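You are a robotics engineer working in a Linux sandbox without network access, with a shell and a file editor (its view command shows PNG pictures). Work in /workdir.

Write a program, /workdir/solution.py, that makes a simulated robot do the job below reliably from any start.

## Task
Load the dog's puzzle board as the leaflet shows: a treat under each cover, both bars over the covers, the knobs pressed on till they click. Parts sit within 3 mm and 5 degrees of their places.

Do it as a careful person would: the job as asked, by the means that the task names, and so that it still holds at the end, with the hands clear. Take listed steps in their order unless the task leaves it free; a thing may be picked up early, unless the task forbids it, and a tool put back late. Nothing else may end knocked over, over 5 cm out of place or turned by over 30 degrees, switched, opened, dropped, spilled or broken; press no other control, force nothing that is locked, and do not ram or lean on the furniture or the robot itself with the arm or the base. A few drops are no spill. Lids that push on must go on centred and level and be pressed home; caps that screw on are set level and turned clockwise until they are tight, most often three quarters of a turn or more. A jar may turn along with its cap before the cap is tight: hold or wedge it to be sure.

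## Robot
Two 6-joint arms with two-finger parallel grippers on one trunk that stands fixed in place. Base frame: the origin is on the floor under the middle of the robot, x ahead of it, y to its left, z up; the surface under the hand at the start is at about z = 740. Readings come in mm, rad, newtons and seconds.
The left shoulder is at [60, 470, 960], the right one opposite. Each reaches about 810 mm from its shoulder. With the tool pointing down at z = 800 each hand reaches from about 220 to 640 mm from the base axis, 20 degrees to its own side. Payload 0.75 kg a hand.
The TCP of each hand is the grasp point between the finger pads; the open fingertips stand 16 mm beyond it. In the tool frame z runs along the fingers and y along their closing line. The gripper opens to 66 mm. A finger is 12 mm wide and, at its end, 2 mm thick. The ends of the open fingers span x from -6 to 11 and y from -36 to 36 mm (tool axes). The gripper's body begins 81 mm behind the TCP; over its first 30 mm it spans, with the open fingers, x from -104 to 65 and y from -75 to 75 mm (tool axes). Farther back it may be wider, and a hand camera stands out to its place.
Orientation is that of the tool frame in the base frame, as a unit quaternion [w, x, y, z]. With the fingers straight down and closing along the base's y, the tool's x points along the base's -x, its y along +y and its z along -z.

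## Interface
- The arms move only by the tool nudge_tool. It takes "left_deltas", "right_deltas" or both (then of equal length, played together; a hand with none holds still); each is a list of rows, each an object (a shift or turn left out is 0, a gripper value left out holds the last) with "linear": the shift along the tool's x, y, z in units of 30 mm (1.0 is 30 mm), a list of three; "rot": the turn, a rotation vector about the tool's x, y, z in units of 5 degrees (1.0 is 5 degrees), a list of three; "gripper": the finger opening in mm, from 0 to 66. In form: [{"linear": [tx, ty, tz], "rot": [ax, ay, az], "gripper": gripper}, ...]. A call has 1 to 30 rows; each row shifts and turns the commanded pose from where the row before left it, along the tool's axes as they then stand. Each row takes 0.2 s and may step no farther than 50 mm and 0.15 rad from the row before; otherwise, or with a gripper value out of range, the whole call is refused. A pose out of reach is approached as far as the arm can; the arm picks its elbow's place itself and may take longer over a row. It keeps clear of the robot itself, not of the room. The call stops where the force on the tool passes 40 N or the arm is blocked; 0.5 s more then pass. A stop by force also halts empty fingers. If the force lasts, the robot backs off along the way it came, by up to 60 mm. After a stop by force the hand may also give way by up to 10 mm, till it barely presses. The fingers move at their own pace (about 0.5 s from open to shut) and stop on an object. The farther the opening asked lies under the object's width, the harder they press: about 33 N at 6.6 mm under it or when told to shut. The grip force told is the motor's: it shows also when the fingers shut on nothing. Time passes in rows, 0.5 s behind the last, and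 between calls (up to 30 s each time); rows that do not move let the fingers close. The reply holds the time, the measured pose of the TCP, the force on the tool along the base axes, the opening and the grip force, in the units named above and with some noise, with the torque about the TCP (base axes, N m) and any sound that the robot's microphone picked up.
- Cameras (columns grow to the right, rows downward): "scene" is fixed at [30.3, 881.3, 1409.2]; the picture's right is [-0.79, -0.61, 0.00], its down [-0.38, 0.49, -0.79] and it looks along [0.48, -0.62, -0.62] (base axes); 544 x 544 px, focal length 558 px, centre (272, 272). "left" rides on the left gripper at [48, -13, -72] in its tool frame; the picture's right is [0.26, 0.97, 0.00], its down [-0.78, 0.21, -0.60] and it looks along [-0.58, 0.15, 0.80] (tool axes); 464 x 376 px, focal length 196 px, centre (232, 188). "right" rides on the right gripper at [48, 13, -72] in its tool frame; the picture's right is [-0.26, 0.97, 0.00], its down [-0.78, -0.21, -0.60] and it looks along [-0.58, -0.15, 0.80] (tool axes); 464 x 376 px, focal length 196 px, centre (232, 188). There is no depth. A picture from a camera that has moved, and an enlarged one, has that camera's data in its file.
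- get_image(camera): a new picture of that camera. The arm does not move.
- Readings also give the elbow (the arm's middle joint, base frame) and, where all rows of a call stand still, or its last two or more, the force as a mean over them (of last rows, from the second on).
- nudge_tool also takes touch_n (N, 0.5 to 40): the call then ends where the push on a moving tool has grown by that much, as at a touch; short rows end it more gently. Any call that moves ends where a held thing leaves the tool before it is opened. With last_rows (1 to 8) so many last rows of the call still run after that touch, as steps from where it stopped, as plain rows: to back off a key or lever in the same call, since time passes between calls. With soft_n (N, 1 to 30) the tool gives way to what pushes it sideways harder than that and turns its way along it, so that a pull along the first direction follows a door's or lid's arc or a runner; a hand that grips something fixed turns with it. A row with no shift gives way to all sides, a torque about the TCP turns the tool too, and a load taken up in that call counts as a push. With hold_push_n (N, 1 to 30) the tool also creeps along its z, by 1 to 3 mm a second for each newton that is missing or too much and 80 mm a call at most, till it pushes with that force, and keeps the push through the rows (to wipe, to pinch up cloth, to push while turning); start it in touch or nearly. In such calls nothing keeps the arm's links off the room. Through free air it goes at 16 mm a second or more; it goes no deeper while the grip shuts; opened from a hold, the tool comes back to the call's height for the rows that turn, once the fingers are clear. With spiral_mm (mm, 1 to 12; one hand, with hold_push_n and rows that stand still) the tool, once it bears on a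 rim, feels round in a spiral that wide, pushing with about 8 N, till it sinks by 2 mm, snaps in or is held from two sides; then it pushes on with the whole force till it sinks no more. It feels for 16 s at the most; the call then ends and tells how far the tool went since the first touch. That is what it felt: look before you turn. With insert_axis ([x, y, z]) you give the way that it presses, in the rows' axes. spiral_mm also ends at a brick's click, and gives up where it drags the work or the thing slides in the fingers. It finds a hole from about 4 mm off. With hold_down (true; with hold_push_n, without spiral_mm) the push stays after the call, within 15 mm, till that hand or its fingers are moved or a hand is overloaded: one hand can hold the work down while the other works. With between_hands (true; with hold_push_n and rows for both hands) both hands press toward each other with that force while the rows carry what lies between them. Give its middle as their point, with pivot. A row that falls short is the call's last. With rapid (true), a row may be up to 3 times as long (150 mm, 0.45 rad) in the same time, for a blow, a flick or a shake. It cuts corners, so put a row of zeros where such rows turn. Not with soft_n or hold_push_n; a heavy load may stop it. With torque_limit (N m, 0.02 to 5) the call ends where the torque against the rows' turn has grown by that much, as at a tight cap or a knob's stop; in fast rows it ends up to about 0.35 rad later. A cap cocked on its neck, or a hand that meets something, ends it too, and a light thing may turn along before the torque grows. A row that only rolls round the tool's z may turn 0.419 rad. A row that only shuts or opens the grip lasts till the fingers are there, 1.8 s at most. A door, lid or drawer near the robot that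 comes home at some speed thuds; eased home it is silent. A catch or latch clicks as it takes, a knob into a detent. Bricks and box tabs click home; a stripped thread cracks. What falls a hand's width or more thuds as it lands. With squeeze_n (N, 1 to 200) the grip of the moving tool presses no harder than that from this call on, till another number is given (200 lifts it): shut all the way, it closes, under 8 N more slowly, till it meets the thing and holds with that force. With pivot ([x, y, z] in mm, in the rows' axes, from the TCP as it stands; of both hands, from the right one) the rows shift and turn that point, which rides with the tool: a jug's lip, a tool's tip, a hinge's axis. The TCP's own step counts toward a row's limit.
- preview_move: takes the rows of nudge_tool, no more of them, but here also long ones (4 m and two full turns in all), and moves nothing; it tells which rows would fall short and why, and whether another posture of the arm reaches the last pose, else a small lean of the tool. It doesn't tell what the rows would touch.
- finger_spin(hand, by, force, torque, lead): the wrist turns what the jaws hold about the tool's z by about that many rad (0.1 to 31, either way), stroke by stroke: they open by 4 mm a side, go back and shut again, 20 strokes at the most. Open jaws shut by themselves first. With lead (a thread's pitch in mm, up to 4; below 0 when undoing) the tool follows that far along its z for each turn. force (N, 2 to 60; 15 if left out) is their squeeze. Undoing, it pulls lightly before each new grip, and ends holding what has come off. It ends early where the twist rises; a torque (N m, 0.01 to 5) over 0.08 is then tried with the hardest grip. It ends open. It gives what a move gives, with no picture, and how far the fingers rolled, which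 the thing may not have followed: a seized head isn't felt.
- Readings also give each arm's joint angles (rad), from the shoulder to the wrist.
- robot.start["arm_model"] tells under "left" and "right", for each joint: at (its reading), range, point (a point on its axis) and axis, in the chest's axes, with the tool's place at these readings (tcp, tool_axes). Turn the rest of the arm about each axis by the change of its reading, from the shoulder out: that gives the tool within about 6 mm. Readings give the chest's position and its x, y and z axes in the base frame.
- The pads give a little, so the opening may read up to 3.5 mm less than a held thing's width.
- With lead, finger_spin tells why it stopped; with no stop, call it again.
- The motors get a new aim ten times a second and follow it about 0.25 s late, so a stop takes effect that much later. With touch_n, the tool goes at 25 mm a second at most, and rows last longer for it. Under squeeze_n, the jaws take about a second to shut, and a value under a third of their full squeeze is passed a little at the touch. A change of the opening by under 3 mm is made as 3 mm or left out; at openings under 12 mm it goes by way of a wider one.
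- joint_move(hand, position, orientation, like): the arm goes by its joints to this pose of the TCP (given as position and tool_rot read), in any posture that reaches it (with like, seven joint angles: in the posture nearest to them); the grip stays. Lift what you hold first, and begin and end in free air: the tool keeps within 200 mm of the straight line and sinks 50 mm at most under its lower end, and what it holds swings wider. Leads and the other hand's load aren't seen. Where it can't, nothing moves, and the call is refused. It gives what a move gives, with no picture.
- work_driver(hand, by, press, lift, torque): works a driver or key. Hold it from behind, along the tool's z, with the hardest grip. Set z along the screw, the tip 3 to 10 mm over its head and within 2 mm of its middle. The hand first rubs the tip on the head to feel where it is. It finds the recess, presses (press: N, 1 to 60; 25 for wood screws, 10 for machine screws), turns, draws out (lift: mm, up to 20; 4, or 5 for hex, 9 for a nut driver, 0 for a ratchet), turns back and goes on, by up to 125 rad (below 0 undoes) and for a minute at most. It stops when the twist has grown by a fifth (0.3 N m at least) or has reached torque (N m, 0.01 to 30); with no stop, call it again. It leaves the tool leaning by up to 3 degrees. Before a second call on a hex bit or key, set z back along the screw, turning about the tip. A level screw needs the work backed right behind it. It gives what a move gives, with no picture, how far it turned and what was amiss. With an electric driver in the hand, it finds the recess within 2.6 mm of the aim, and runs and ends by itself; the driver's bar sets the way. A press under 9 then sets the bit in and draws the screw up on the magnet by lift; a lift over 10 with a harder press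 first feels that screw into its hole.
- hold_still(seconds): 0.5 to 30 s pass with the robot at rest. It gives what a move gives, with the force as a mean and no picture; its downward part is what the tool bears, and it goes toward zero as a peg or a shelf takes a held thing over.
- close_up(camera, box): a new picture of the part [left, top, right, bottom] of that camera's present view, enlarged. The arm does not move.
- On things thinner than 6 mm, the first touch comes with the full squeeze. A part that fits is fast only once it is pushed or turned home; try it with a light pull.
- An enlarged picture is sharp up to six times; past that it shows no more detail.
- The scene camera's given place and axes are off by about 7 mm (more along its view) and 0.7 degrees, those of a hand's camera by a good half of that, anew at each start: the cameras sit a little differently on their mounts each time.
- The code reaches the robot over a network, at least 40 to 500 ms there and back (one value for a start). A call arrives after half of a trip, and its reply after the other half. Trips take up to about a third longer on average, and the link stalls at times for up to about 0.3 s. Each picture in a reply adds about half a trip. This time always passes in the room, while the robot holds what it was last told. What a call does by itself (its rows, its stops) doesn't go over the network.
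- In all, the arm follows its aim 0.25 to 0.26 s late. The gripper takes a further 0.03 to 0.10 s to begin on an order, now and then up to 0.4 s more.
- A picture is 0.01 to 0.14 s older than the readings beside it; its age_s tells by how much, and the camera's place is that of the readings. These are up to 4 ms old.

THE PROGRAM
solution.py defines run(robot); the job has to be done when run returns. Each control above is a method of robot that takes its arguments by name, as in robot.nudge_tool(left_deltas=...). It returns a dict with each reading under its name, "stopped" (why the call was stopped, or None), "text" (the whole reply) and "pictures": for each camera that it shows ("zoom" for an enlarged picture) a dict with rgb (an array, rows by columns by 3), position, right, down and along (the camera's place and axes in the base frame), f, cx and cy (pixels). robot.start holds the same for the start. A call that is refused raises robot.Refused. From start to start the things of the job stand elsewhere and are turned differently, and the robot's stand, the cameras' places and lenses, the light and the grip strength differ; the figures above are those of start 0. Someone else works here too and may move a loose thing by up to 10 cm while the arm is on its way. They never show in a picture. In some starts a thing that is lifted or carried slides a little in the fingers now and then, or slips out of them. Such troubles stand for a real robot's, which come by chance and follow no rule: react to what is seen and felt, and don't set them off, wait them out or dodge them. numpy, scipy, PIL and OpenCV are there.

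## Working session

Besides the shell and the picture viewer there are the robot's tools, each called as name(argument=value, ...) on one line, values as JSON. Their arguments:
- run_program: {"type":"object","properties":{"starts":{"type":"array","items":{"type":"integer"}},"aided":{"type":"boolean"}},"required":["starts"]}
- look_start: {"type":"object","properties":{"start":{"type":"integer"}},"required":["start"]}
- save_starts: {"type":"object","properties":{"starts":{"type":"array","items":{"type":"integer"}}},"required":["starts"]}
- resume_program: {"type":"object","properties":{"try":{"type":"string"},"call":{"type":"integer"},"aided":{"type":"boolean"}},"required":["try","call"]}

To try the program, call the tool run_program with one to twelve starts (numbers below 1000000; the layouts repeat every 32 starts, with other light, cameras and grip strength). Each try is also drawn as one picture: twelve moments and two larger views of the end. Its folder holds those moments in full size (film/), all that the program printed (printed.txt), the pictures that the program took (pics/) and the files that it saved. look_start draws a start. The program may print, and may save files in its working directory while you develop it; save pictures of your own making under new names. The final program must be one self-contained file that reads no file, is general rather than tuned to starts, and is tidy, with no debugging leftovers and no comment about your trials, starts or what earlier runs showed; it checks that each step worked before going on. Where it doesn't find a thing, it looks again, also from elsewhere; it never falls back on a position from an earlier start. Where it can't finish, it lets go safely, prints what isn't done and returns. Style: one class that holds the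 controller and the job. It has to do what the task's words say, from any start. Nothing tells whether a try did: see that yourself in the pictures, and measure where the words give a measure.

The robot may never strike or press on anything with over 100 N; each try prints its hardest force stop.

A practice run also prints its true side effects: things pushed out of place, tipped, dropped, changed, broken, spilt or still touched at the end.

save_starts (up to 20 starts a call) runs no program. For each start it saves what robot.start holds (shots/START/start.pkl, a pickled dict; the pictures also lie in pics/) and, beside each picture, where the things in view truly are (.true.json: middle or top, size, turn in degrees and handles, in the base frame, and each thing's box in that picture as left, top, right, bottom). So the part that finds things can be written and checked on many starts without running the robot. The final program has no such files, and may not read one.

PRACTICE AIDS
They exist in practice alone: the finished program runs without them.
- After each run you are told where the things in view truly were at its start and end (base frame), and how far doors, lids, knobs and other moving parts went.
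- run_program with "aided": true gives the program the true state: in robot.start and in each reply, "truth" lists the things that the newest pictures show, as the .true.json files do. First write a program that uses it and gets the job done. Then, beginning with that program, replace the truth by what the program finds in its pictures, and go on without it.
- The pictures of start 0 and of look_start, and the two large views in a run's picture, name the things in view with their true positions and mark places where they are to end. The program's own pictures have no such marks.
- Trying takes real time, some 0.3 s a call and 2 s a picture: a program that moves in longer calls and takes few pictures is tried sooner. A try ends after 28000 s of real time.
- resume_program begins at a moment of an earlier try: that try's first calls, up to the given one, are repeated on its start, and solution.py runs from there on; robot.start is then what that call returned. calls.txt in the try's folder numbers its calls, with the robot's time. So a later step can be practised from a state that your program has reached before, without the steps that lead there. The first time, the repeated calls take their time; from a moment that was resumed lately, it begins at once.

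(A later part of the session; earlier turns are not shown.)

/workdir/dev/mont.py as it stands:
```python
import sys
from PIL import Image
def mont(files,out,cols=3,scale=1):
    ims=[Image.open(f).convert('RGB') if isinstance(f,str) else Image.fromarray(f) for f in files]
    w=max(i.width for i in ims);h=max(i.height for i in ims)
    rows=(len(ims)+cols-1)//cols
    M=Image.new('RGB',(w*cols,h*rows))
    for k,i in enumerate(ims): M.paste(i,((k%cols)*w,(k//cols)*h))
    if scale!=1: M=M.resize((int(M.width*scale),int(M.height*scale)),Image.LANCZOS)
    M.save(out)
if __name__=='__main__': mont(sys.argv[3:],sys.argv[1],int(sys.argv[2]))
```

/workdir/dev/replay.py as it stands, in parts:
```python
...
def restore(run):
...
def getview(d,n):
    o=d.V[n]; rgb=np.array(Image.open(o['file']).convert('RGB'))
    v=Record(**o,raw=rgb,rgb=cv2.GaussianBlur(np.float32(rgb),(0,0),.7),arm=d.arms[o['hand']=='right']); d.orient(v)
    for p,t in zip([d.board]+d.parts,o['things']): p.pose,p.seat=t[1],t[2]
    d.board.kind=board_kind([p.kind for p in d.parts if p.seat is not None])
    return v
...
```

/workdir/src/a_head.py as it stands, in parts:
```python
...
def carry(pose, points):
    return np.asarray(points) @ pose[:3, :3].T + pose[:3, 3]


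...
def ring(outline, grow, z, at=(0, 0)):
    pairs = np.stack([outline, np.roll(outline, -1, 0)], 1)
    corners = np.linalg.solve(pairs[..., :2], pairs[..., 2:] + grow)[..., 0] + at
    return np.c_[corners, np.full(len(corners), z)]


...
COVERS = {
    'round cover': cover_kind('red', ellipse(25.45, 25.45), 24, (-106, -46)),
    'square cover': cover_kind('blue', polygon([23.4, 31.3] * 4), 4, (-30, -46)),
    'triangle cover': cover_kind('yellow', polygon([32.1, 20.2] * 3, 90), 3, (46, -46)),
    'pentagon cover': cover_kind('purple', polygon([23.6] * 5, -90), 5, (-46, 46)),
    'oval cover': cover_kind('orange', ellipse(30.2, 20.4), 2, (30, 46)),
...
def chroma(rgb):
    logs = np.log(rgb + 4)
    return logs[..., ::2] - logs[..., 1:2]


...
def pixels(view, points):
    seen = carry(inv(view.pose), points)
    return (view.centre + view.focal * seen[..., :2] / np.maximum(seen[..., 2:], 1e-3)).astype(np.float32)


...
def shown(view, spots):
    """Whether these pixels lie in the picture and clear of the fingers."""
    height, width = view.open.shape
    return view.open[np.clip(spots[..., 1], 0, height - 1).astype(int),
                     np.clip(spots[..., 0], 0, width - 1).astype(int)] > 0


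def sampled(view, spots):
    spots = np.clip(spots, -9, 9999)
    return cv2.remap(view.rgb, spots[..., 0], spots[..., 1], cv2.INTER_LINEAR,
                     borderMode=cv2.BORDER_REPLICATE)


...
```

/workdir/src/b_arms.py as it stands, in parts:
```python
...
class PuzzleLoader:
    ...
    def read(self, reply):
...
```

run_program(starts=[16,17,18,19,20,21])

```text
start 16: the program ran to its end; ended at 1299 s after 688 calls; force stops 0; side effects: none; picture: runs/032_start16/film.png
truly, at the start (base frame, mm): puzzle board middle [496.0, -42.0, 775.0], turned 180.0 degrees; dog treat middle [424.0, -272.0, 752.0], turned -91.0 degrees; dog treat middle [417.0, -320.0, 752.0], turned -110.0 degrees; dog treat middle [471.0, -279.0, 752.0], turned -94.0 degrees; dog treat middle [464.0, -327.0, 752.0], turned -83.0 degrees; dog treat middle [519.0, -286.0, 752.0], turned -103.0 degrees; dog treat middle [512.0, -333.0, 752.0], turned -88.0 degrees; round cover middle [775.0, 353.0, 759.0], turned -172.0 degrees; square cover middle [463.0, 129.0, 759.0], turned -40.0 degrees; triangle cover middle [637.0, 438.0, 759.0], turned -112.0 degrees; hexagon cover middle [609.0, 312.0, 759.0], turned 63.0 degrees; oval cover middle [537.0, 232.0, 759.0], turned 10.0 degrees; pentagon cover middle [313.0, 309.0, 759.0], turned 20.0 degrees; lock bar middle [556.0, -189.0, 747.0], turned -3.0 degrees; lock bar middle [738.0, -272.0, 747.0], turned 170.0 degrees; lock knob middle [664.0, 129.0, 753.0], turned 168.0 degrees
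truly, at the end (base frame, mm): puzzle board middle [346.0, -13.0, 775.0], turned 176.0 degrees; round cover middle [455.0, 26.0, 789.0], turned -121.0 degrees; square cover middle [379.0, 32.0, 789.0], turned -4.0 degrees; triangle cover middle [303.0, 30.0, 789.0], turned 176.0 degrees; hexagon cover middle [238.0, -50.0, 789.0], turned -4.0 degrees; oval cover middle [313.0, -56.0, 789.0], turned -4.0 degrees; pentagon cover middle [392.0, -63.0, 789.0], turned -112.0 degrees; lock bar middle [348.0, -58.0, 790.0], turned -4.0 degrees; lock bar middle [345.0, 35.0, 790.0], turned 176.0 degrees; lock knob middle [458.0, -67.0, 811.0], turned 129.0 degrees; lock knob middle [234.0, 42.0, 811.0], turned -169.0 degrees; treat tray middle [413.0, -274.0, 746.0], turned -114.0 degrees
The puzzle board is loaded.
cpu 93 t 1298.8 fitted 16

start 17: the program ran to its end; ended at 1228 s after 680 calls; force stops 0; side effects: none; picture: runs/032_start17/film.png
truly, at the start (base frame, mm): puzzle board middle [487.0, -44.0, 775.0], turned -179.0 degrees; dog treat middle [460.0, -435.0, 752.0], turned -86.0 degrees; dog treat middle [458.0, -483.0, 752.0], turned -105.0 degrees; dog treat middle [508.0, -437.0, 752.0], turned -89.0 degrees; dog treat middle [506.0, -485.0, 752.0], turned -78.0 degrees; dog treat middle [556.0, -439.0, 752.0], turned -98.0 degrees; dog treat middle [554.0, -487.0, 752.0], turned -83.0 degrees; round cover middle [659.0, 255.0, 759.0], turned -65.0 degrees; square cover middle [569.0, 461.0, 759.0], turned -84.0 degrees; triangle cover middle [668.0, 398.0, 759.0], turned 18.0 degrees; hexagon cover middle [638.0, 108.0, 759.0], turned 108.0 degrees; oval cover middle [567.0, 290.0, 759.0], turned 153.0 degrees; pentagon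 cover middle [310.0, 222.0, 759.0], turned 165.0 degrees; lock bar middle [481.0, -273.0, 747.0], turned 7.0 degrees; lock bar middle [486.0, -341.0, 747.0], turned -179.0 degrees; lock knob middle [438.0, 158.0, 753.0], turned 175.0 degrees
truly, at the end (base frame, mm): puzzle board middle [362.0, 10.0, 775.0], turned 177.0 degrees; round cover middle [471.0, 50.0, 789.0], turned -94.0 degrees; square cover middle [395.0, 54.0, 789.0], turned -94.0 degrees; triangle cover middle [324.0, 61.0, 789.0], turned -64.0 degrees; hexagon cover middle [254.0, -29.0, 789.0], turned -3.0 degrees; oval cover middle [330.0, -34.0, 789.0], turned 176.0 degrees; pentagon cover middle [405.0, -42.0, 789.0], turned 176.0 degrees; lock bar middle [365.0, -35.0, 790.0], turned -4.0 degrees; lock bar middle [361.0, 56.0, 790.0], turned 176.0 degrees; lock knob middle [249.0, 63.0, 811.0], turned 147.0 degrees; lock knob middle [475.0, -43.0, 811.0], turned -150.0 degrees; treat tray middle [507.0, -461.0, 746.0], turned -93.0 degrees
Setback: the right arm fell short.
Setback: the right arm cannot reach there.
The puzzle board is loaded.
cpu 80 t 1228.3 fitted 16

start 18: the program ran to its end; ended at 1300 s after 703 calls; force stops 0; side effects: none; picture: runs/032_start18/film.png
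truly, at the start (base frame, mm): puzzle board middle [476.0, 106.0, 775.0], turned -88.0 degrees; dog treat middle [579.0, -258.0, 752.0], turned -114.0 degrees; dog treat middle [554.0, -299.0, 752.0], turned -133.0 degrees; dog treat middle [620.0, -283.0, 752.0], turned -117.0 degrees; dog treat middle [595.0, -324.0, 752.0], turned -106.0 degrees; dog treat middle [661.0, -308.0, 752.0], turned -126.0 degrees; dog treat middle [636.0, -349.0, 752.0], turned -111.0 degrees; round cover middle [692.0, 531.0, 759.0], turned 137.0 degrees; square cover middle [337.0, 562.0, 759.0], turned -162.0 degrees; triangle cover middle [629.0, 443.0, 759.0], turned -100.0 degrees; hexagon cover middle [497.0, 367.0, 759.0], turned 100.0 degrees; oval cover middle [535.0, 565.0, 759.0], turned -49.0 degrees; pentagon cover middle [346.0, 373.0, 759.0], turned -106.0 degrees; lock bar middle [553.0, -84.0, 747.0], turned 1.0 degrees; lock bar middle [622.0, -146.0, 747.0], turned -177.0 degrees; lock knob middle [665.0, 126.0, 753.0], turned -179.0 degrees
truly, at the end (base frame, mm): puzzle board middle [285.0, 8.0, 775.0], turned -93.0 degrees; square cover middle [240.0, 40.0, 789.0], turned 87.0 degrees; triangle cover middle [234.0, -41.0, 789.0], turned 147.0 degrees; hexagon cover middle [327.0, -100.0, 789.0], turned 87.0 degrees; oval cover middle [330.0, -24.0, 789.0], turned -92.0 degrees; lock bar middle [332.0, 11.0, 790.0], turned 88.0 degrees; lock bar middle [238.0, 5.0, 790.0], turned -93.0 degrees; lock knob middle [233.0, -106.0, 811.0], turned -2.0 degrees
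The puzzle board is loaded.
cpu 78 t 1299.7 fitted 16

start 19: the program ran to its end; ended at 1345 s after 679 calls; force stops 0; side effects: none; picture: runs/032_start19/film.png
truly, at the start (base frame, mm): puzzle board middle [477.0, 117.0, 775.0], turned -169.0 degrees; dog treat middle [510.0, -357.0, 752.0], turned -46.0 degrees; dog treat middle [539.0, -395.0, 752.0], turned -65.0 degrees; dog treat middle [549.0, -328.0, 752.0], turned -49.0 degrees; dog treat middle [577.0, -366.0, 752.0], turned -38.0 degrees; dog treat middle [587.0, -299.0, 752.0], turned -58.0 degrees; dog treat middle [616.0, -338.0, 752.0], turned -43.0 degrees; round cover middle [411.0, 302.0, 759.0], turned -133.0 degrees; square cover middle [618.0, 617.0, 759.0], turned -66.0 degrees; triangle cover middle [625.0, 293.0, 759.0], turned 83.0 degrees; hexagon cover middle [245.0, 239.0, 759.0], turned -178.0 degrees; oval cover middle [782.0, 387.0, 759.0], turned 42.0 degrees; pentagon cover middle [508.0, 343.0, 759.0], turned -128.0 degrees; lock bar middle [435.0, -136.0, 747.0], turned -178.0 degrees; lock bar middle [549.0, -207.0, 747.0], turned -178.0 degrees; lock knob middle [701.0, 371.0, 753.0], turned -174.0 degrees
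truly, at the end (base frame, mm): puzzle board middle [347.0, 4.0, 775.0], turned -179.0 degrees; round cover middle [452.0, 52.0, 789.0], turned 165.0 degrees; square cover middle [376.0, 51.0, 789.0], turned -89.0 degrees; triangle cover middle [295.0, 53.0, 789.0], turned 61.0 degrees; hexagon cover middle [242.0, -43.0, 789.0], turned 121.0 degrees; oval cover middle [318.0, -42.0, 789.0], turned 179.0 degrees; pentagon cover middle [396.0, -42.0, 789.0], turned -108.0 degrees; lock bar middle [354.0, -40.0, 790.0], turned 1.0 degrees; lock bar middle [342.0, 51.0, 790.0], turned -179.0 degrees; lock knob middle [464.0, -40.0, 811.0], turned 147.0 degrees; treat tray middle [563.0, -347.0, 746.0], turned -53.0 degrees
Setback: the oval cover is not where it was.
Setback: there is no way to grip the oval cover.
The puzzle board is loaded.
cpu 95 t 1345.1 fitted 16

start 20: the program ran to its end; ended at 1653 s after 888 calls; force stops 0; side effects: none; picture: runs/032_start20/film.png
truly, at the start (base frame, mm): puzzle board middle [478.0, 33.0, 775.0], turned -176.0 degrees; dog treat middle [536.0, -299.0, 752.0], turned -83.0 degrees; dog treat middle [536.0, -347.0, 752.0], turned -102.0 degrees; dog treat middle [584.0, -299.0, 752.0], turned -86.0 degrees; dog treat middle [584.0, -347.0, 752.0], turned -75.0 degrees; dog treat middle [632.0, -299.0, 752.0], turned -95.0 degrees; dog treat middle [632.0, -347.0, 752.0], turned -80.0 degrees; round cover middle [581.0, 604.0, 759.0], turned 141.0 degrees; square cover middle [409.0, 571.0, 759.0], turned 106.0 degrees; triangle cover middle [731.0, 371.0, 759.0], turned 171.0 degrees; hexagon cover middle [611.0, 281.0, 759.0], turned 128.0 degrees; oval cover middle [353.0, 310.0,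 759.0], turned -78.0 degrees; pentagon cover middle [388.0, 422.0, 759.0], turned -4.0 degrees; lock bar middle [553.0, -123.0, 747.0], turned -4.0 degrees; lock bar middle [546.0, -203.0, 747.0], turned -170.0 degrees; lock knob middle [519.0, 468.0, 753.0], turned -19.0 degrees
truly, at the end (base frame, mm): puzzle board middle [350.0, 18.0, 775.0], turned -180.0 degrees; round cover middle [456.0, 64.0, 789.0], turned 79.0 degrees; square cover middle [380.0, 64.0, 789.0], turned 0.0 degrees; triangle cover middle [304.0, 59.0, 789.0], turned 180.0 degrees; hexagon cover middle [244.0, -28.0, 789.0], turned 60.0 degrees; oval cover middle [320.0, -28.0, 789.0], turned -180.0 degrees; pentagon cover middle [399.0, -30.0, 789.0], turned -108.0 degrees; lock bar middle [354.0, -29.0, 790.0], turned 1.0 degrees; lock bar middle [346.0, 64.0, 790.0], turned 180.0 degrees; lock knob middle [234.0, 64.0, 811.0], turned -100.0 degrees; lock knob middle [466.0, -28.0, 811.0], turned -58.0 degrees
Setback: the oval cover is not where it was.
Setback: the triangle cover did not go in.
Setback: the triangle cover does not sit right.
Setback: the right arm fell short.
Setback: the oval cover is not where it was.
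Setback: the knob does not sit right.
The puzzle board is loaded.
cpu 134 t 1653.3 fitted 16

start 21: the program ran to its end; ended at 1373 s after 637 calls; force stops 0; side effects: none; picture: runs/032_start21/film.png
truly, at the start (base frame, mm): puzzle board middle [439.0, -28.0, 775.0], turned -172.0 degrees; dog treat middle [553.0, -384.0, 752.0], turned -99.0 degrees; dog treat middle [540.0, -430.0, 752.0], turned -118.0 degrees; dog treat middle [599.0, -397.0, 752.0], turned -102.0 degrees; dog treat middle [586.0, -443.0, 752.0], turned -91.0 degrees; dog treat middle [645.0, -410.0, 752.0], turned -111.0 degrees; dog treat middle [632.0, -456.0, 752.0], turned -96.0 degrees; round cover middle [573.0, 388.0, 759.0], turned -161.0 degrees; square cover middle [654.0, 206.0, 759.0], turned -94.0 degrees; triangle cover middle [492.0, 196.0, 759.0], turned 137.0 degrees; hexagon cover middle [548.0, 475.0, 759.0], turned -143.0 degrees; oval cover middle [378.0, 310.0, 759.0], turned -15.0 degrees; pentagon cover middle [732.0, 390.0, 759.0], turned -142.0 degrees; lock bar middle [512.0, -198.0, 747.0], turned -1.0 degrees; lock bar middle [491.0, -295.0, 747.0], turned 178.0 degrees; lock knob middle [651.0, 136.0, 753.0], turned 81.0 degrees
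truly, at the end (base frame, mm): puzzle board middle [358.0, -8.0, 775.0], turned 179.0 degrees; round cover middle [465.0, 37.0, 789.0], turned 160.0 degrees; square cover middle [389.0, 37.0, 789.0], turned -90.0 degrees; triangle cover middle [308.0, 41.0, 789.0], turned 59.0 degrees; hexagon cover middle [252.0, -53.0, 789.0], turned 119.0 degrees; oval cover middle [328.0, -54.0, 789.0], turned -1.0 degrees; pentagon cover middle [404.0, -58.0, 789.0], turned 179.0 degrees; lock bar middle [362.0, -54.0, 790.0], turned -1.0 degrees; lock bar middle [353.0, 38.0, 790.0], turned 180.0 degrees; lock knob middle [473.0, -56.0, 811.0], turned 62.0 degrees; lock knob middle [243.0, 39.0, 811.0], turned -120.0 degrees; treat tray middle [593.0, -420.0, 746.0], turned -106.0 degrees
The puzzle board is loaded.
cpu 80 t 1373.2 fitted 16
```

```bash
cd /workdir && for s in 17 19 20; do echo "== $s"; grep -E "SETBACK|DRAG|SLID|FOUND|FORGOT|SETDOWN|SEARCH|CENTRE" runs/032_start$s/log.txt | cut -c1-220; done
```

```text
== 17
DRAG board [488.8 -42.8 740.7] -179 258 (array([28.5, 44.6]), array([103.7, -30.9]), array([411.1, -26.8]), 169)
DRAG board [420.9 -33.2 741.0] 171 132 (array([ 44.7, -44.6]), array([ 91.2, -35.0]), array([355.9,  10.3]), 176)
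DRAG board [361.2  10.0 740.9] 176 54 None
[121] CENTRE [106.0  46.0] [-1.1 -0.8  0.2  0.0 -0.0  4.2]
[195] SETBACK the right arm fell short
[226] CENTRE [ 46.0 -46.0] [-2.1  0.8 -0.2 -0.0 -0.0 -1.4]
[308] CENTRE [-106.0  -46.0] [-2.5  0.1  0.5  0.1 -0.1  2.5]
   [456] gauge SLID pentagon cover 0.74 [ 0.9 -0.7  0.3  0.2 -0.4 -0.0] 0.97 [ 2.7 -0.6 -0.2  0.8 -7.5  0.3]
[456] SETDOWN pentagon cover
[463] SEARCH pentagon cover [474.3 377.4 740.2] 0
   FOUND pentagon cover (array([476.8, 375.9, 739.7]), -7, 0)
[589] SETBACK the right arm cannot reach there
== 19
DRAG board [480.2 114.4 741.7] -170 384 (array([-106.4,  -45.6]), array([162.2, 114.0]), array([343.1,   5.1]), -180)
DRAG board [385.7  25.9 741.9] -176 83 (array([28.5, 44.1]), array([61.1, 30.0]), array([345.4,  -0.9]), -180)
DRAG board [351.4  -1.0 741.8] -179 48 None
[428] SETBACK the oval cover is not where it was
[428] SEARCH oval cover [787.0 383.6 740.6] 0
   FOUND oval cover (array([797.0, 382.2, 734.1]), 44, 4)
[435] SETBACK there is no way to grip the oval cover
[435] SEARCH oval cover [797.0 382.2 734.1] 0
   FOUND oval cover (array([786.2, 383.2, 741.2]), 40, 0)
[456] SETDOWN oval cover
[463] SEARCH oval cover [485.1 297.9 740.5] 0
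   FOUND oval cover (array([487.1, 296.2, 739.0]), -35, 0)
== 20
DRAG board [479.4  36.9 740.5] -175 234 (array([ 44.4, -44.0]), array([ 80.7, -55.7]), array([411.7,  78.8]), -173)
DRAG board [417.9  80.8 740.8] -174 201 (array([-107.1,  -45.0]), array([92.2, 74.1]), array([341.4,  21.8]), 180)
DRAG board [377.1  42.4 741.0] -178 100 (array([28.9, 44.4]), array([51.2, 26.5]), array([344.7,  21.0]), 179)
DRAG board [352.3  20.6 740.4] -179 51 None
[136] CENTRE [106.0  46.0] [-1.2 -0.3  0.3  0.0 -0.0 -3.9]
[293] SETDOWN treat
[301] SEARCH treat [ 243.0 -119.8  750.2] 0
   FOUND treat (array([ 239.5, -117.8,  742.0]), 19, 0)
[425] SETBACK the oval cover is not where it was
[425] SEARCH oval cover [351.8 315.0 738.6] 0
[432] SEARCH oval cover [351.8 315.0 738.6] 1
[489] SETBACK the triangle cover did not go in
[506] SETBACK the triangle cover does not sit right
[535] SEARCH oval cover [351.8 315.0 738.6] 2
[550] SETBACK the right arm fell short
[550] SEARCH oval cover [351.8 315.0 738.6] 3
[557] SEARCH oval cover [351.8 315.0 738.6] 4
[563] SEARCH oval cover [351.8 315.0 738.6] 5
[588] SEARCH oval cover [351.8 315.0 738.6] 6
[595] SEARCH oval cover [351.8 315.0 738.6] 7
[601] SEARCH oval cover [351.8 315.0 738.6] 8
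[626] SEARCH oval cover [351.8 315.0 738.6] 9
[633] SEARCH oval cover [351.8 315.0 738.6] 10
   FOUND oval cover (array([352.5, 313.0, 738.3]), 102, 0)
[644] SETBACK the oval cover is not where it was
[644] SEARCH oval cover [352.0 313.4 737.3] 0
[651] SEARCH oval cover [352.0 313.4 737.3] 1
   FOUND oval cover (array([352.4, 312.2, 737.7]), 103, 0)
[832] SETBACK the knob does not sit right
```

View /workdir/runs/032_start18/film.png

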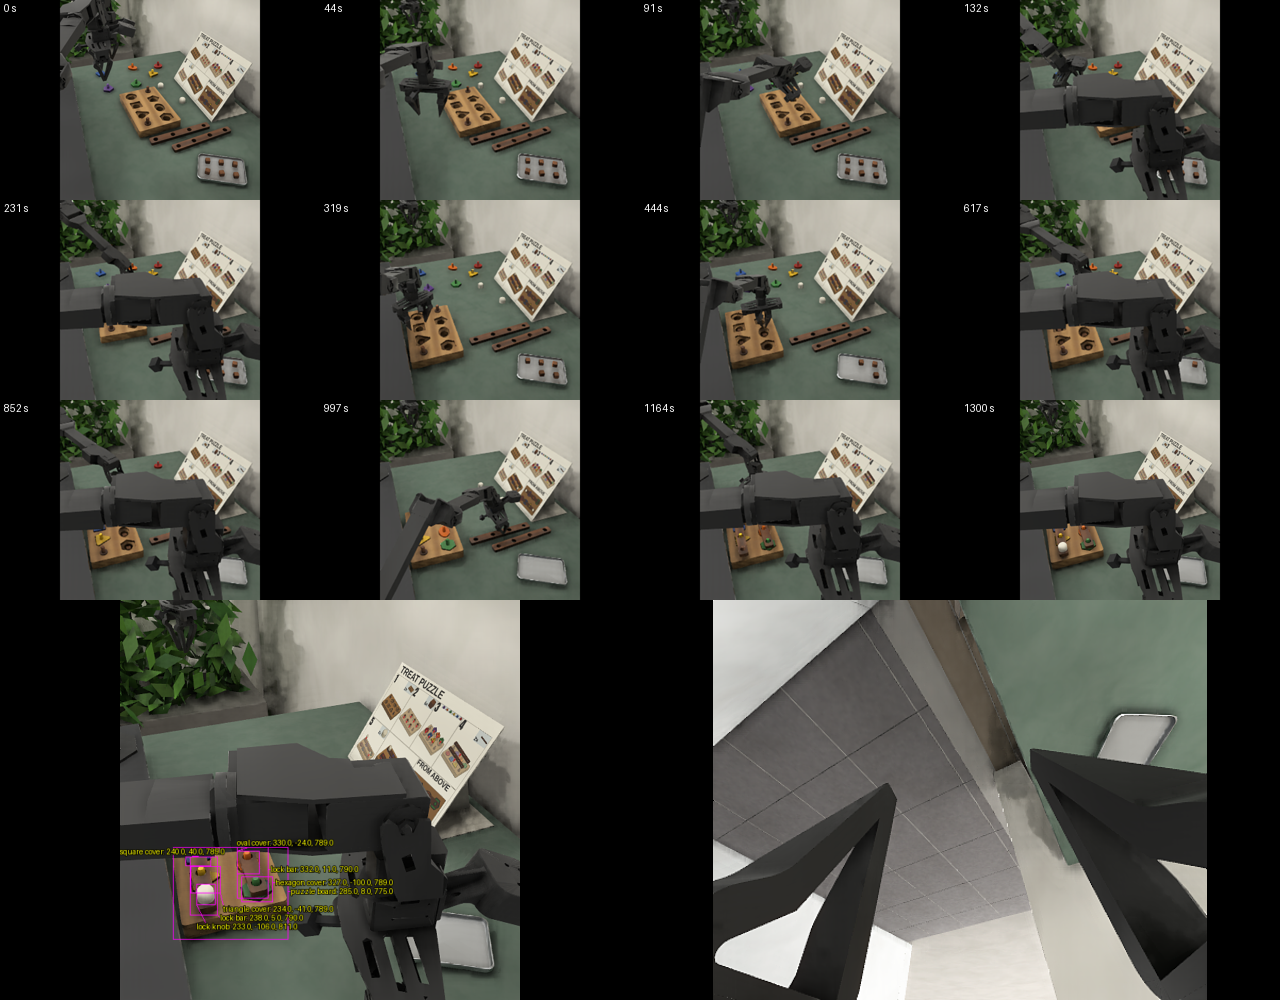

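```bash
cd /workdir && grep -E "oval" runs/032_start20/log.txt | cut -c1-200; cat dev/show.py; cat dev/replay.py
```

```text
oval cover (array([351.8, 315.0, 738.6]), np.float64(-78.8))
[422] APPROACH oval cover left at [351.8 315.0 738.6] -79 tilt 0 lean 5 gap 36 t 784.1
   [425] refit oval cover False score 0.65 share 0.73 n2 moved [ 1.5 -0.0 -0.8  0.1  0.0  1.4] z -2.7
[425] SETBACK the oval cover is not where it was
[425] SEARCH oval cover [351.8 315.0 738.6] 0
[432] SEARCH oval cover [351.8 315.0 738.6] 1
[535] SEARCH oval cover [351.8 315.0 738.6] 2
[550] SEARCH oval cover [351.8 315.0 738.6] 3
[557] SEARCH oval cover [351.8 315.0 738.6] 4
[563] SEARCH oval cover [351.8 315.0 738.6] 5
[588] SEARCH oval cover [351.8 315.0 738.6] 6
[595] SEARCH oval cover [351.8 315.0 738.6] 7
[601] SEARCH oval cover [351.8 315.0 738.6] 8
[626] SEARCH oval cover [351.8 315.0 738.6] 9
[633] SEARCH oval cover [351.8 315.0 738.6] 10
   FOUND oval cover (array([352.5, 313.0, 738.3]), 102, 0)
[639] APPROACH oval cover left at [352.5 313.0 738.3] 102 tilt 0 lean 5 gap 36 t 1209.7
   [642] refit oval cover True score 0.72 share 0.81 n2 moved [ 0.4  0.4 -0.9 -0.1  0.1  1.4] z -3.2
   [644] refit oval cover False score 0.49 share 0.53 n2 moved [-0.5 -0.5 -0.5 -0.0 -0.0  5.2] z -3.7
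[644] SETBACK the oval cover is not where it was
[644] SEARCH oval cover [352.0 313.4 737.3] 0
[651] SEARCH oval cover [352.0 313.4 737.3] 1
   FOUND oval cover (array([352.4, 312.2, 737.7]), 103, 0)
[657] APPROACH oval cover left at [352.4 312.2 737.7] 103 tilt 0 lean 5 gap 36 t 1246.3
   [660] refit oval cover True score 0.80 share 0.90 n2 moved [ 0.9 -0.6 -0.5 -0.0 -0.0  1.6] z -3.3
   [662] refit oval cover True score 0.76 share 0.79 n2 moved [ 0.3 -0.4  0.2  0.1 -0.1  1.9] z -3.1
   [668] gauge  oval cover 0.85 [ 0.3 -0.6 -0.1  0.3 -0.2  1.3] 0.82 [ 2.1 -0.4 -1.7  0.5 -4.8  2.1]
[668] FIT oval cover left [30.0 46.0 30.0] lean 5
   [670] gauge  oval cover 0.93 [ 0.5 -0.1 -0.3  0.1 -0.0 -0.0] 0.91 [ 1.1 -0.1 -2.2  0.1 -1.4  1.5]
   [672] gauge  oval cover 0.78 [ 0.9 -0.1 -0.3  0.0  0.3 -0.2] 0.87 [ 1.2 -0.1 -3.7  0.1  0.4  2.6]
   letgo oval cover [ 0.4 -2.4 -3.9 -0.7 -0.7 -1.9]
   [689] refit oval cover True score 0.98 share 1.95 n1 moved [-0.2 -0.7  1.6 -3.5 -0.6  0.8] z 30.6
   RESULT oval cover [-0.2 -0.7  1.6 -3.5 -0.6  0.8] 0.98
exec(open('dev/replay.py').read())
# usage: show.py run scale crop cols n...
d,L=restore(sys.argv[1]); sc,crop,cols=map(int,sys.argv[2:5])
mont([fitpic(d,int(n),sc,crop) for n in sys.argv[5:]],'tmp/a.png',cols)
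import sys,pickle,glob,json; sys.path.insert(0,'dev'); sys.path.insert(0,'.')
from mont import mont
from PIL import Image
exec(compile(''.join(open(f).read() for f in sorted(glob.glob('src/*.py'))),'core','exec'))
np.set_printoptions(precision=2,suppress=True,linewidth=200)
class Fake:
    Refused=ValueError
    def __init__(s): s.start=pickle.load(open('shots/0/start.pkl','rb'))
def rundir(run): return glob.glob(f'runs/{run}*')[0] if not run.startswith('runs') else run
def restore(run):
    run=f'runs/{run}'; L=pickle.load(open(f'{run}/log.pkl','rb')); d=PuzzleLoader(Fake()); S=L['state']; d.run=run
    P=[d.board]+d.parts
    for p,t in zip(P,S['things']): vars(p).update(t)
    for a,o in zip(d.arms,S['arms']): vars(a).update(o); a.held=None
    d.table=S['table']; d.bare=np.unpackbits(S['bare'])[:d.bare.size].reshape(d.bare.shape).copy()
    d.V={o['n']:o for o in L['views']}
    files=sorted((f for f in glob.glob(f'{run}/pics/*.png') if '/000_' not in f),key=lambda f:int(f.split('/')[-1].split('_')[0]))
    for o,f in zip(L['views'][::-1],files[::-1]): o['file']=f
    return d,L
def getview(d,n):
    o=d.V[n]; rgb=np.array(Image.open(o['file']).convert('RGB'))
    v=Record(**o,raw=rgb,rgb=cv2.GaussianBlur(np.float32(rgb),(0,0),.7),arm=d.arms[o['hand']=='right']); d.orient(v)
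    for p,t in zip([d.board]+d.parts,o['things']): p.pose,p.seat=t[1],t[2]
    d.board.kind=board_kind([p.kind for p in d.parts if p.seat is not None])
    return v
KINDS={'treat':TREAT,'bar':BAR,'knob':KNOB,**COVERS}
def scr(d,lst): return [Record(pose=p,kind=d.board.kind if n=='board' else KINDS[n]) for n,p in lst]
def overlay(v,kind=None,pose=None,screens=(),scale=1,im=None):
    if im is None:
        im=v.raw.copy(); im[cv2.morphologyEx(v.open,cv2.MORPH_GRADIENT,np.ones((2,2)))>0]=(255,255,0)
        im=cv2.resize(im,None,fx=scale,fy=scale,interpolation=cv2.INTER_CUBIC)
    if kind is not None:
        E=edges(v,kind,pose,1.5,screens)
        for e,u in zip(E,(pixels(v,carry(pose,E[:,:3]))+.5)*scale-.5):
            cv2.circle(im,(int(u[0]*16),int(u[1]*16)),14,(0,255,255) if e[8] and abs(e[6])<.5+.8*e[7] else (255,0,255),-1,cv2.LINE_AA,4)
    return im
def fitpic(d,n,scale=2,crop=None):
    v=getview(d,n); im=overlay(v,scale=scale); P=[d.board]+d.parts
    for k,g,p,sp,sc in v.fits: im=overlay(v,P[k].kind,p,scr(d,sc),scale,im)
    if crop:
        k,g,p,sp,sc=next((f for f in v.fits if f[0]),v.fits[0]); c=np.int32(pixels(v,carry(p,[0,0,8]))*scale); h=crop*scale//2
        c=np.clip(c,h,np.array(im.shape[1::-1])-h); im=im[c[1]-h:c[1]+h,c[0]-h:c[0]+h].copy()
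    cv2.putText(im,str(n),(4,16),0,.55,(255,255,255),2); return im
```

```bash
cd /workdir && grep -E "oval" runs/032_start19/log.txt | cut -c1-200; echo; grep -B4 -A3 -E "SETBACK the right arm" runs/032_start17/log.txt runs/032_start20/log.txt | cut -c1-230
```

```text
oval cover (array([787.4, 383.8, 740.5]), np.float64(-146.1))
[423] APPROACH oval cover left at [787.4 383.8 740.5] -146 tilt 0 lean 50 gap 36 t 831.5
   [426] refit oval cover True score 0.96 share 0.60 n1 moved [ 0.4 -0.0  0.1  0.6  0.7  9.0] z -1.2
   [428] refit oval cover False score 0.65 share 0.76 n2 moved [ 0.2 -0.8 -0.4 -0.1  0.3 -1.3] z -1.6
[428] SETBACK the oval cover is not where it was
[428] SEARCH oval cover [787.0 383.6 740.6] 0
   FOUND oval cover (array([797.0, 382.2, 734.1]), 44, 4)
[435] SETBACK there is no way to grip the oval cover
[435] SEARCH oval cover [797.0 382.2 734.1] 0
   FOUND oval cover (array([786.2, 383.2, 741.2]), 40, 0)
[441] APPROACH oval cover left at [786.2 383.2 741.2] 40 tilt 0 lean 45 gap 36 t 876.5
   [444] refit oval cover True score 1.00 share 0.66 n1 moved [ 0.5  0.3 -0.2 -0.5 -0.6  3.1] z -0.8
   [446] refit oval cover True score 0.74 share 0.80 n2 moved [-0.2  0.2 -0.5  0.1 -0.4 -0.8] z -1.2
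   [456] gauge  oval cover 0.43 [-0.6  0.5  0.1  0.1  0.0  3.2] 0.45 [-0.6  0.3  7.9  0.3  9.3  3.5]
[456] SETDOWN oval cover
[463] SEARCH oval cover [485.1 297.9 740.5] 0
   FOUND oval cover (array([487.1, 296.2, 739.0]), -35, 0)
[470] APPROACH oval cover left at [487.1 296.2 739.0] -35 tilt 0 lean 5 gap 36 t 934.4
   [473] refit oval cover True score 1.00 share 1.13 n1 moved [-0.6 -0.8  0.3  0.0 -0.1  0.5] z -2.4
   [475] refit oval cover True score 0.97 share 1.07 n1 moved [ 0.2  0.1  0.5 -0.1 -0.3  2.8] z -1.8
   [482] gauge  oval cover 0.84 [-0.3  0.4  0.3 -0.3 -0.3  2.7] 0.86 [ 0.3  0.3 -0.2 -0.3 -2.2  3.6]
[482] FIT oval cover left [30.0 46.0 30.0] lean 4
   [484] gauge  oval cover 0.88 [ 0.6 -0.1 -0.2  0.1  0.2  1.3] 0.93 [ 0.8 -0.1 -1.8  0.1  0.4  2.9]
   [486] gauge  oval cover 0.82 [ 1.2 -0.1 -0.2  0.1  0.5  0.7] 0.84 [ 1.3 -0.1 -1.8  0.2  0.2  2.5]
   letgo oval cover [-0.7 -0.3 -0.5  0.6  0.3 -0.5]
   [500] refit oval cover True score 0.95 share 1.91 n1 moved [-0.0  0.2  1.0 -4.9 -1.4 -0.1] z 29.7
   RESULT oval cover [-0.0  0.2  1.0 -4.9 -1.4 -0.1] 0.95

runs/032_start17/log.txt-      [191] glide right to [406.2 -24.5 855.0] miss [0.4 1.3 1.0] q [ 0.9  1.0  0.7 -0.0  1.6 -1.0]
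runs/032_start17/log.txt-      [192] grip 66 -> 66.1 0.0 moved [-0.1  0.2  0.2]
runs/032_start17/log.txt-   [193] refit board True score 0.95 share 1.35 n1 moved [ 0.2 -0.1 -0.5  0.0 -0.1 -0.0] z -0.5
runs/032_start17/log.txt-      [194] glide right to [417.2 -32.7 856.4] miss [ -3.6  -2.5 -17.5] q [ 0.9  1.0  0.6 -0.0  1.6  0.8]
runs/032_start17/log.txt:[195] SETBACK the right arm fell short
runs/032_start17/log.txt-      [196] glide right to [416.9 -32.2 856.4] miss [ 0.8 -0.9  2.3] q [ 0.9  1.0  0.6 -0.0  1.6  0.7]
runs/032_start17/log.txt-   [197] refit board True score 0.99 share 0.80 n1 moved [-0.1  0.3 -0.6 -0.1 -0.0 -0.0] z -0.6
runs/032_start17/log.txt-      [198] glide right to [407.1 -24.1 856.4] miss [ 0.8 -1.4 -7.3] q [ 0.9  1.0  0.6 -0.0  1.6 -0.9]
--
runs/032_start17/log.txt-      [586] trim [ 0.0  0.0 -7.0 -0.0  0.0  0.0] -> [ 0.2 -1.0 -2.6 -0.2  0.2 -0.1] F [1.0 3.0 1.0]
runs/032_start17/log.txt-      [587] trim [ 0.0  0.0 -9.5  0.0  0.0  0.0] -> [-0.1  1.0 -0.4  0.6 -0.0  0.3] F [-5.0 -9.0  3.0]
runs/032_start17/log.txt-   letgo bar [-1.1  0.8  0.4  0.5 -0.1  0.0]
runs/032_start17/log.txt-      [589] grip 46 -> 45.5 0.1 moved [-0.0 -0.1  0.2]
runs/032_start17/log.txt:[589] SETBACK the right arm cannot reach there
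runs/032_start17/log.txt-      [590] glide right to [ 341.0 -541.7 1060.0] miss [-1.0  0.3 -3.9] q [-0.2 -0.2  1.8 -0.0  1.6 -0.1]
runs/032_start17/log.txt-      [591] glide left to [361.2  59.0 945.5] miss [-1.1  1.7  2.3] q [-0.9  0.7  1.0  0.0  1.6  0.7]
runs/032_start17/log.txt-   [592] refit board True score 0.92 share 1.02 n1 moved [ 0.6  0.7 -0.2  0.1  0.0  0.2] z -0.2
--
runs/032_start20/log.txt-      [544] glide left to [524.8 236.8 980.0] miss [-2.7  1.6  0.7] q [-0.5  0.3  1.5  0.1  0.9 -0.3]
runs/032_start20/log.txt-      [546] glide left to [579.9 462.2 980.0] miss [3.9 0.4 1.5] q [-0.1  0.3  1.5  0.1  0.9 -0.3]
runs/032_start20/log.txt-      [548] glide left to [ 341.0  541.7 1060.0] miss [ 1.1 -0.2 -1.6] q [ 0.2 -0.2  1.8 -0.0  1.5  0.0]
runs/032_start20/log.txt-      [549] glide right to [ 445.0 -578.5  980.0] miss [ -2.2  -0.5 -19.7] q [-0.3  0.2  1.5  0.0  1.5  0.0]
runs/032_start20/log.txt:[550] SETBACK the right arm fell short
runs/032_start20/log.txt-[550] SEARCH oval cover [351.8 315.0 738.6] 3
runs/032_start20/log.txt-      [551] glide right to [ 341.0 -541.7 1060.0] miss [-0.1  0.9  1.1] q [-0.3 -0.2  1.8  0.0  1.6 -0.0]
runs/032_start20/log.txt-      [552] glide left to [356.9 304.4 922.4] miss [-1.2 -0.8  0.6] q [-0.5  0.1  1.9  0.0  1.2  1.2]
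```

```bash
cd /workdir && python3 dev/show.py 032_start20 3 140 3 425 642 644 660 662 672 && cp tmp/a.png tmp/b.png && python3 dev/show.py 032_start19 3 140 3 426 428 446 456 475 482
```

```text
(no output)
```

View /workdir/tmp/b.png

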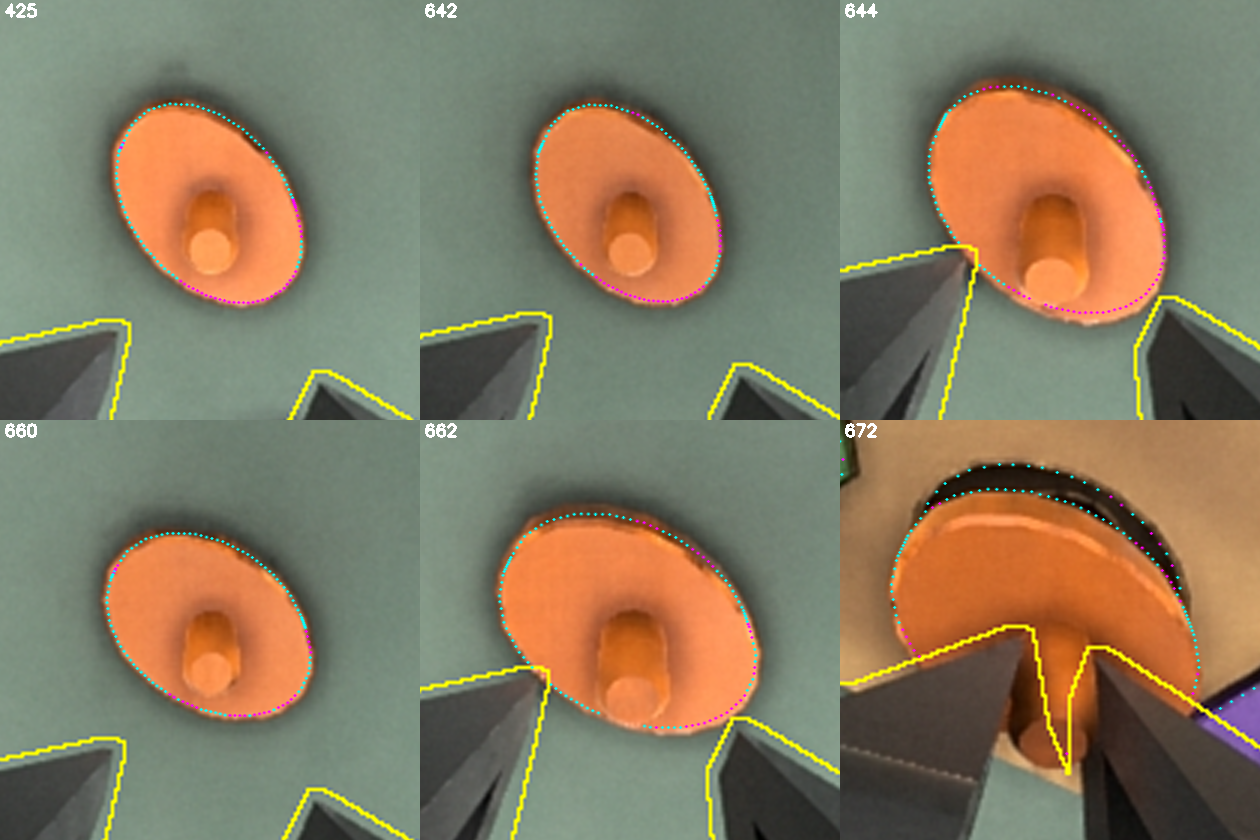

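View /workdir/tmp/a.png

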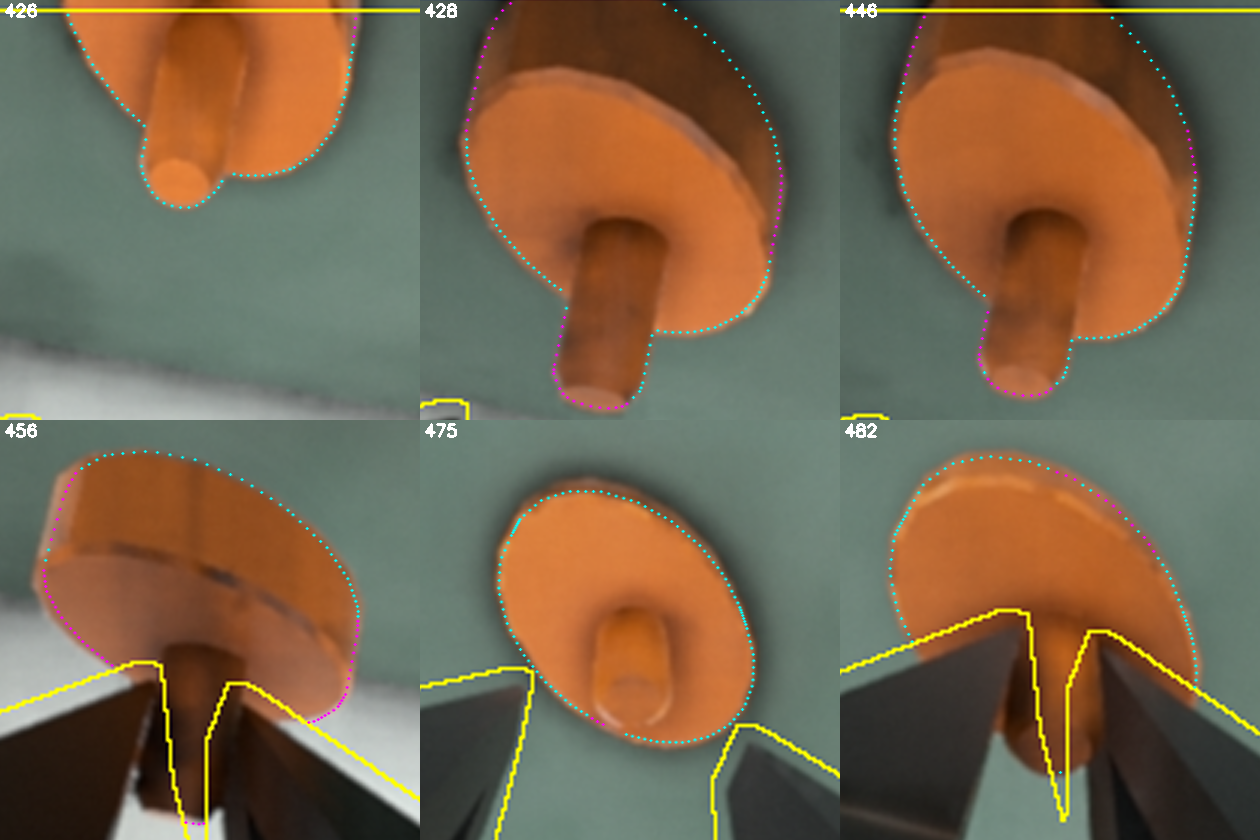

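```bash
cd /workdir && cat > tmp/t1.py <<'E'
exec(open('dev/replay.py').read())
for run,ns in (('032_start20',(425,644,662,672)),('032_start19',(428,456,475))):
    d,L=restore(run)
    for n in ns:
        v=getview(d,n); k,g,p,_,sc=next(f for f in v.fits if f[0])
        pts=carry(p,ring(COVERS['oval cover'].outline,-3,13))[::2]; s=pixels(v,pts); ok=shown(v,s)
        print(run,n,v.arm.cast,' '.join(str(np.round(x,2)) for x in (chroma(sampled(v,s[None])[0])-v.arm.cast)[ok]))
E
python3 tmp/t1.py; time python3 dev/h9.py 'oval cover' '[None,(.52,-.46),(.5,-.4),(.46,-.38),(.44,-.32)]' 032_start20 032_start19 032_start16 031_start37 030_start38 031_start41
```

```text
032_start20 425 [ 0.04 -0.04] [ 0.49 -0.5 ] [ 0.47 -0.5 ] [ 0.52 -0.47] [ 0.51 -0.42] [ 0.43 -0.4 ] [ 0.43 -0.41] [ 0.43 -0.44] [ 0.43 -0.44] [ 0.49 -0.42] [ 0.51 -0.47] [ 0.49 -0.46] [ 0.49 -0.51]
032_start20 644 [ 0.04 -0.04] [ 0.43 -0.41] [ 0.42 -0.38] [ 0.5  -0.43] [ 0.55 -0.56] [ 0.55 -0.52] [ 0.56 -0.56] [ 0.57 -0.58] [ 0.55 -0.56] [ 0.55 -0.48] [ 0.45 -0.48] [ 0.49 -0.41] [ 0.41 -0.41]
032_start20 662 [ 0.04 -0.04] [ 0.47 -0.44] [ 0.46 -0.42] [ 0.52 -0.44] [ 0.54 -0.52] [ 0.56 -0.55] [ 0.56 -0.58] [ 0.57 -0.61] [ 0.55 -0.57] [ 0.55 -0.53] [ 0.53 -0.5 ] [ 0.51 -0.45] [ 0.46 -0.43]
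032_start20 672 [ 0.04 -0.04] [ 0.61 -0.69] [ 0.58 -0.58] [ 0.64 -0.8 ] [ 0.64 -0.86] [ 0.63 -0.83] [ 0.62 -0.81] [ 0.6  -0.74] [ 0.62 -0.73]
032_start19 428 [-0.01 -0.01] [ 0.58 -0.65] [ 0.57 -0.61] [ 0.56 -0.5 ] [ 0.54 -0.46] [ 0.57 -0.5 ] [ 0.51 -0.48] [ 0.53 -0.54] [ 0.56 -0.6 ] [ 0.57 -0.61] [ 0.6  -0.76] [ 0.62 -0.85] [ 0.59 -0.69]
032_start19 456 [-0.01 -0.01] [ 0.39 -0.25] [ 0.41 -0.27] [ 0.49 -0.36] [ 0.53 -0.42] [ 0.48 -0.34] [ 0.49 -0.39] [ 0.46 -0.33] [ 0.44 -0.3 ] [ 0.59 -0.53]
032_start19 475 [-0.01 -0.01] [ 0.55 -0.63] [ 0.56 -0.58] [ 0.57 -0.65] [ 0.55 -0.68] [ 0.53 -0.66] [ 0.53 -0.68] [ 0.54 -0.66] [ 0.53 -0.64] [ 0.53 -0.58] [ 0.37 -0.23] [ 0.58 -0.59] [ 0.55 -0.58]
None table n19 [ 0.84  0.25 -1.33] low 0.64; held n19 [ 0.87  0.29 59.54] low 0.81; seat n6 [ 0.96  0.4  31.8 ] low 0.94; survey n16 [ 0.77  1.96 -1.71] low 0.53;
(0.52, -0.46) table n19 [0.94 0.61 0.77] low 0.84; held n19 [ 0.9   0.53 60.16] low 0.79; seat n6 [ 0.98  0.37 31.59] low 0.96; survey n16 [0.89 1.2  0.29] low 0.78;
(0.5, -0.4) table n19 [0.96 0.63 0.85] low 0.89; held n19 [ 0.9   0.38 60.09] low 0.81; seat n6 [ 0.99  0.4  31.67] low 0.98; survey n16 [0.91 1.4  0.03] low 0.83;
(0.46, -0.38) table n19 [0.96 0.79 1.1 ] low 0.90; held n19 [ 0.9   0.49 60.27] low 0.80; seat n6 [ 0.99  0.38 31.57] low 0.98; survey n16 [0.91 1.29 0.39] low 0.84;
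(0.44, -0.32) table n19 [0.94 0.38 0.14] low 0.88; held n19 [ 0.93  0.28 59.81] low 0.86; seat n6 [ 0.99  0.44 31.84] low 0.98; survey n16 [ 0.89  1.62 -0.74] low 0.83;
real	0m7.957s
user	0m7.903s
sys	0m0.172s
```

```bash
cd /workdir && R=$(ls runs | grep -E "^0(28|3[0-2])_"); python3 dev/h9.py 'oval cover' '[None,(.5,-.4),(.46,-.38),(.47,-.35),(.44,-.32),(.42,-.3)]' $R; grep -E "refit (round|triangle|square|hexagon|pentagon) cover \w+ score 0\.[0-7]" runs/02[5-9]*/log.txt runs/03*/log.txt | cut -c1-160
```

```text
None table n50 [ 0.87  0.18 -0.15] low 0.72; held n64 [ 0.88  0.22 60.72] low 0.76; seat n21 [ 0.96  0.41 31.94] low 0.93; survey n60 [ 0.79  1.86 -1.08] low 0.56;
(0.5, -0.4) table n50 [0.95 0.6  1.52] low 0.93; held n64 [ 0.91  0.4  61.16] low 0.78; seat n21 [ 0.99  0.43 31.85] low 0.97; survey n60 [0.91 1.44 0.53] low 0.80;
(0.46, -0.38) table n50 [0.95 0.73 1.74] low 0.93; held n64 [ 0.9   0.48 61.27] low 0.78; seat n21 [ 0.99  0.42 31.75] low 0.97; survey n60 [0.92 1.42 0.91] low 0.82;
(0.47, -0.35) table n50 [0.94 0.4  1.02] low 0.91; held n64 [ 0.92  0.29 60.96] low 0.85; seat n21 [ 0.99  0.43 31.93] low 0.96; survey n60 [ 0.9   1.6  -0.15] low 0.76;
(0.44, -0.32) table n50 [0.93 0.36 0.88] low 0.89; held n64 [ 0.92  0.27 60.94] low 0.84; seat n21 [ 0.99  0.43 31.94] low 0.96; survey n60 [ 0.9   1.65 -0.3 ] low 0.77;
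(0.42, -0.3) table n50 [0.93 0.32 0.74] low 0.85; held n64 [ 0.92  0.24 60.92] low 0.84; seat n21 [ 0.99  0.43 31.94] low 0.97; survey n60 [ 0.88  1.68 -0.39] low 0.76;
runs/028_start1/log.txt:   [494] refit hexagon cover True score 0.77 share 0.85 n2 moved [-0.7 -0.2  0.4 -0.1  0.2 -0.6] z -1.3
runs/028_start3/log.txt:   [373] refit square cover False score 0.67 share 0.18 n2 moved [17.0  0.6  1.7 -1.0  2.1 -9.0] z 6.3
runs/028_start5/log.txt:   [595] refit round cover True score 0.77 share 0.69 n2 moved [-1.8 -3.5  0.9  0.0  4.9  0.1] z 14.0
runs/028_start5/log.txt:   [597] refit round cover False score 0.52 share 0.44 n2 moved [-0.9 -0.3 -0.8 -0.8  2.4 -1.8] z 13.0
runs/028_start5/log.txt:   [639] refit round cover False score 0.56 share 0.57 n2 moved [ 0.4 -3.0 -1.5  0.5  3.1 -2.2] z 13.7
runs/028_start5/log.txt:   [776] refit round cover True score 0.78 share 0.64 n2 moved [ 1.2  0.5 -0.3  4.6 -5.5 -0.8] z 11.8
runs/031_start35/log.txt:   [437] refit pentagon cover False score 0.00 share 0.00 n2 moved [0.0 0.0 0.0 0.0 0.0 0.0] z -0.1
runs/031_start39/log.txt:   [557] refit triangle cover True score 0.77 share 0.86 n2 moved [-0.5 -1.6  1.7 -2.9 -2.1  0.2] z 37.6
runs/031_start39/log.txt:   [559] refit triangle cover True score 0.76 share 0.74 n2 moved [ 0.4  2.0 -2.3  3.2 -1.6 -0.2] z 35.5
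runs/032_start20/log.txt:   [509] refit triangle cover True score 0.79 share 0.88 n2 moved [-0.6  1.1  3.3 -0.1  2.9 -0.7] z 39.4
```

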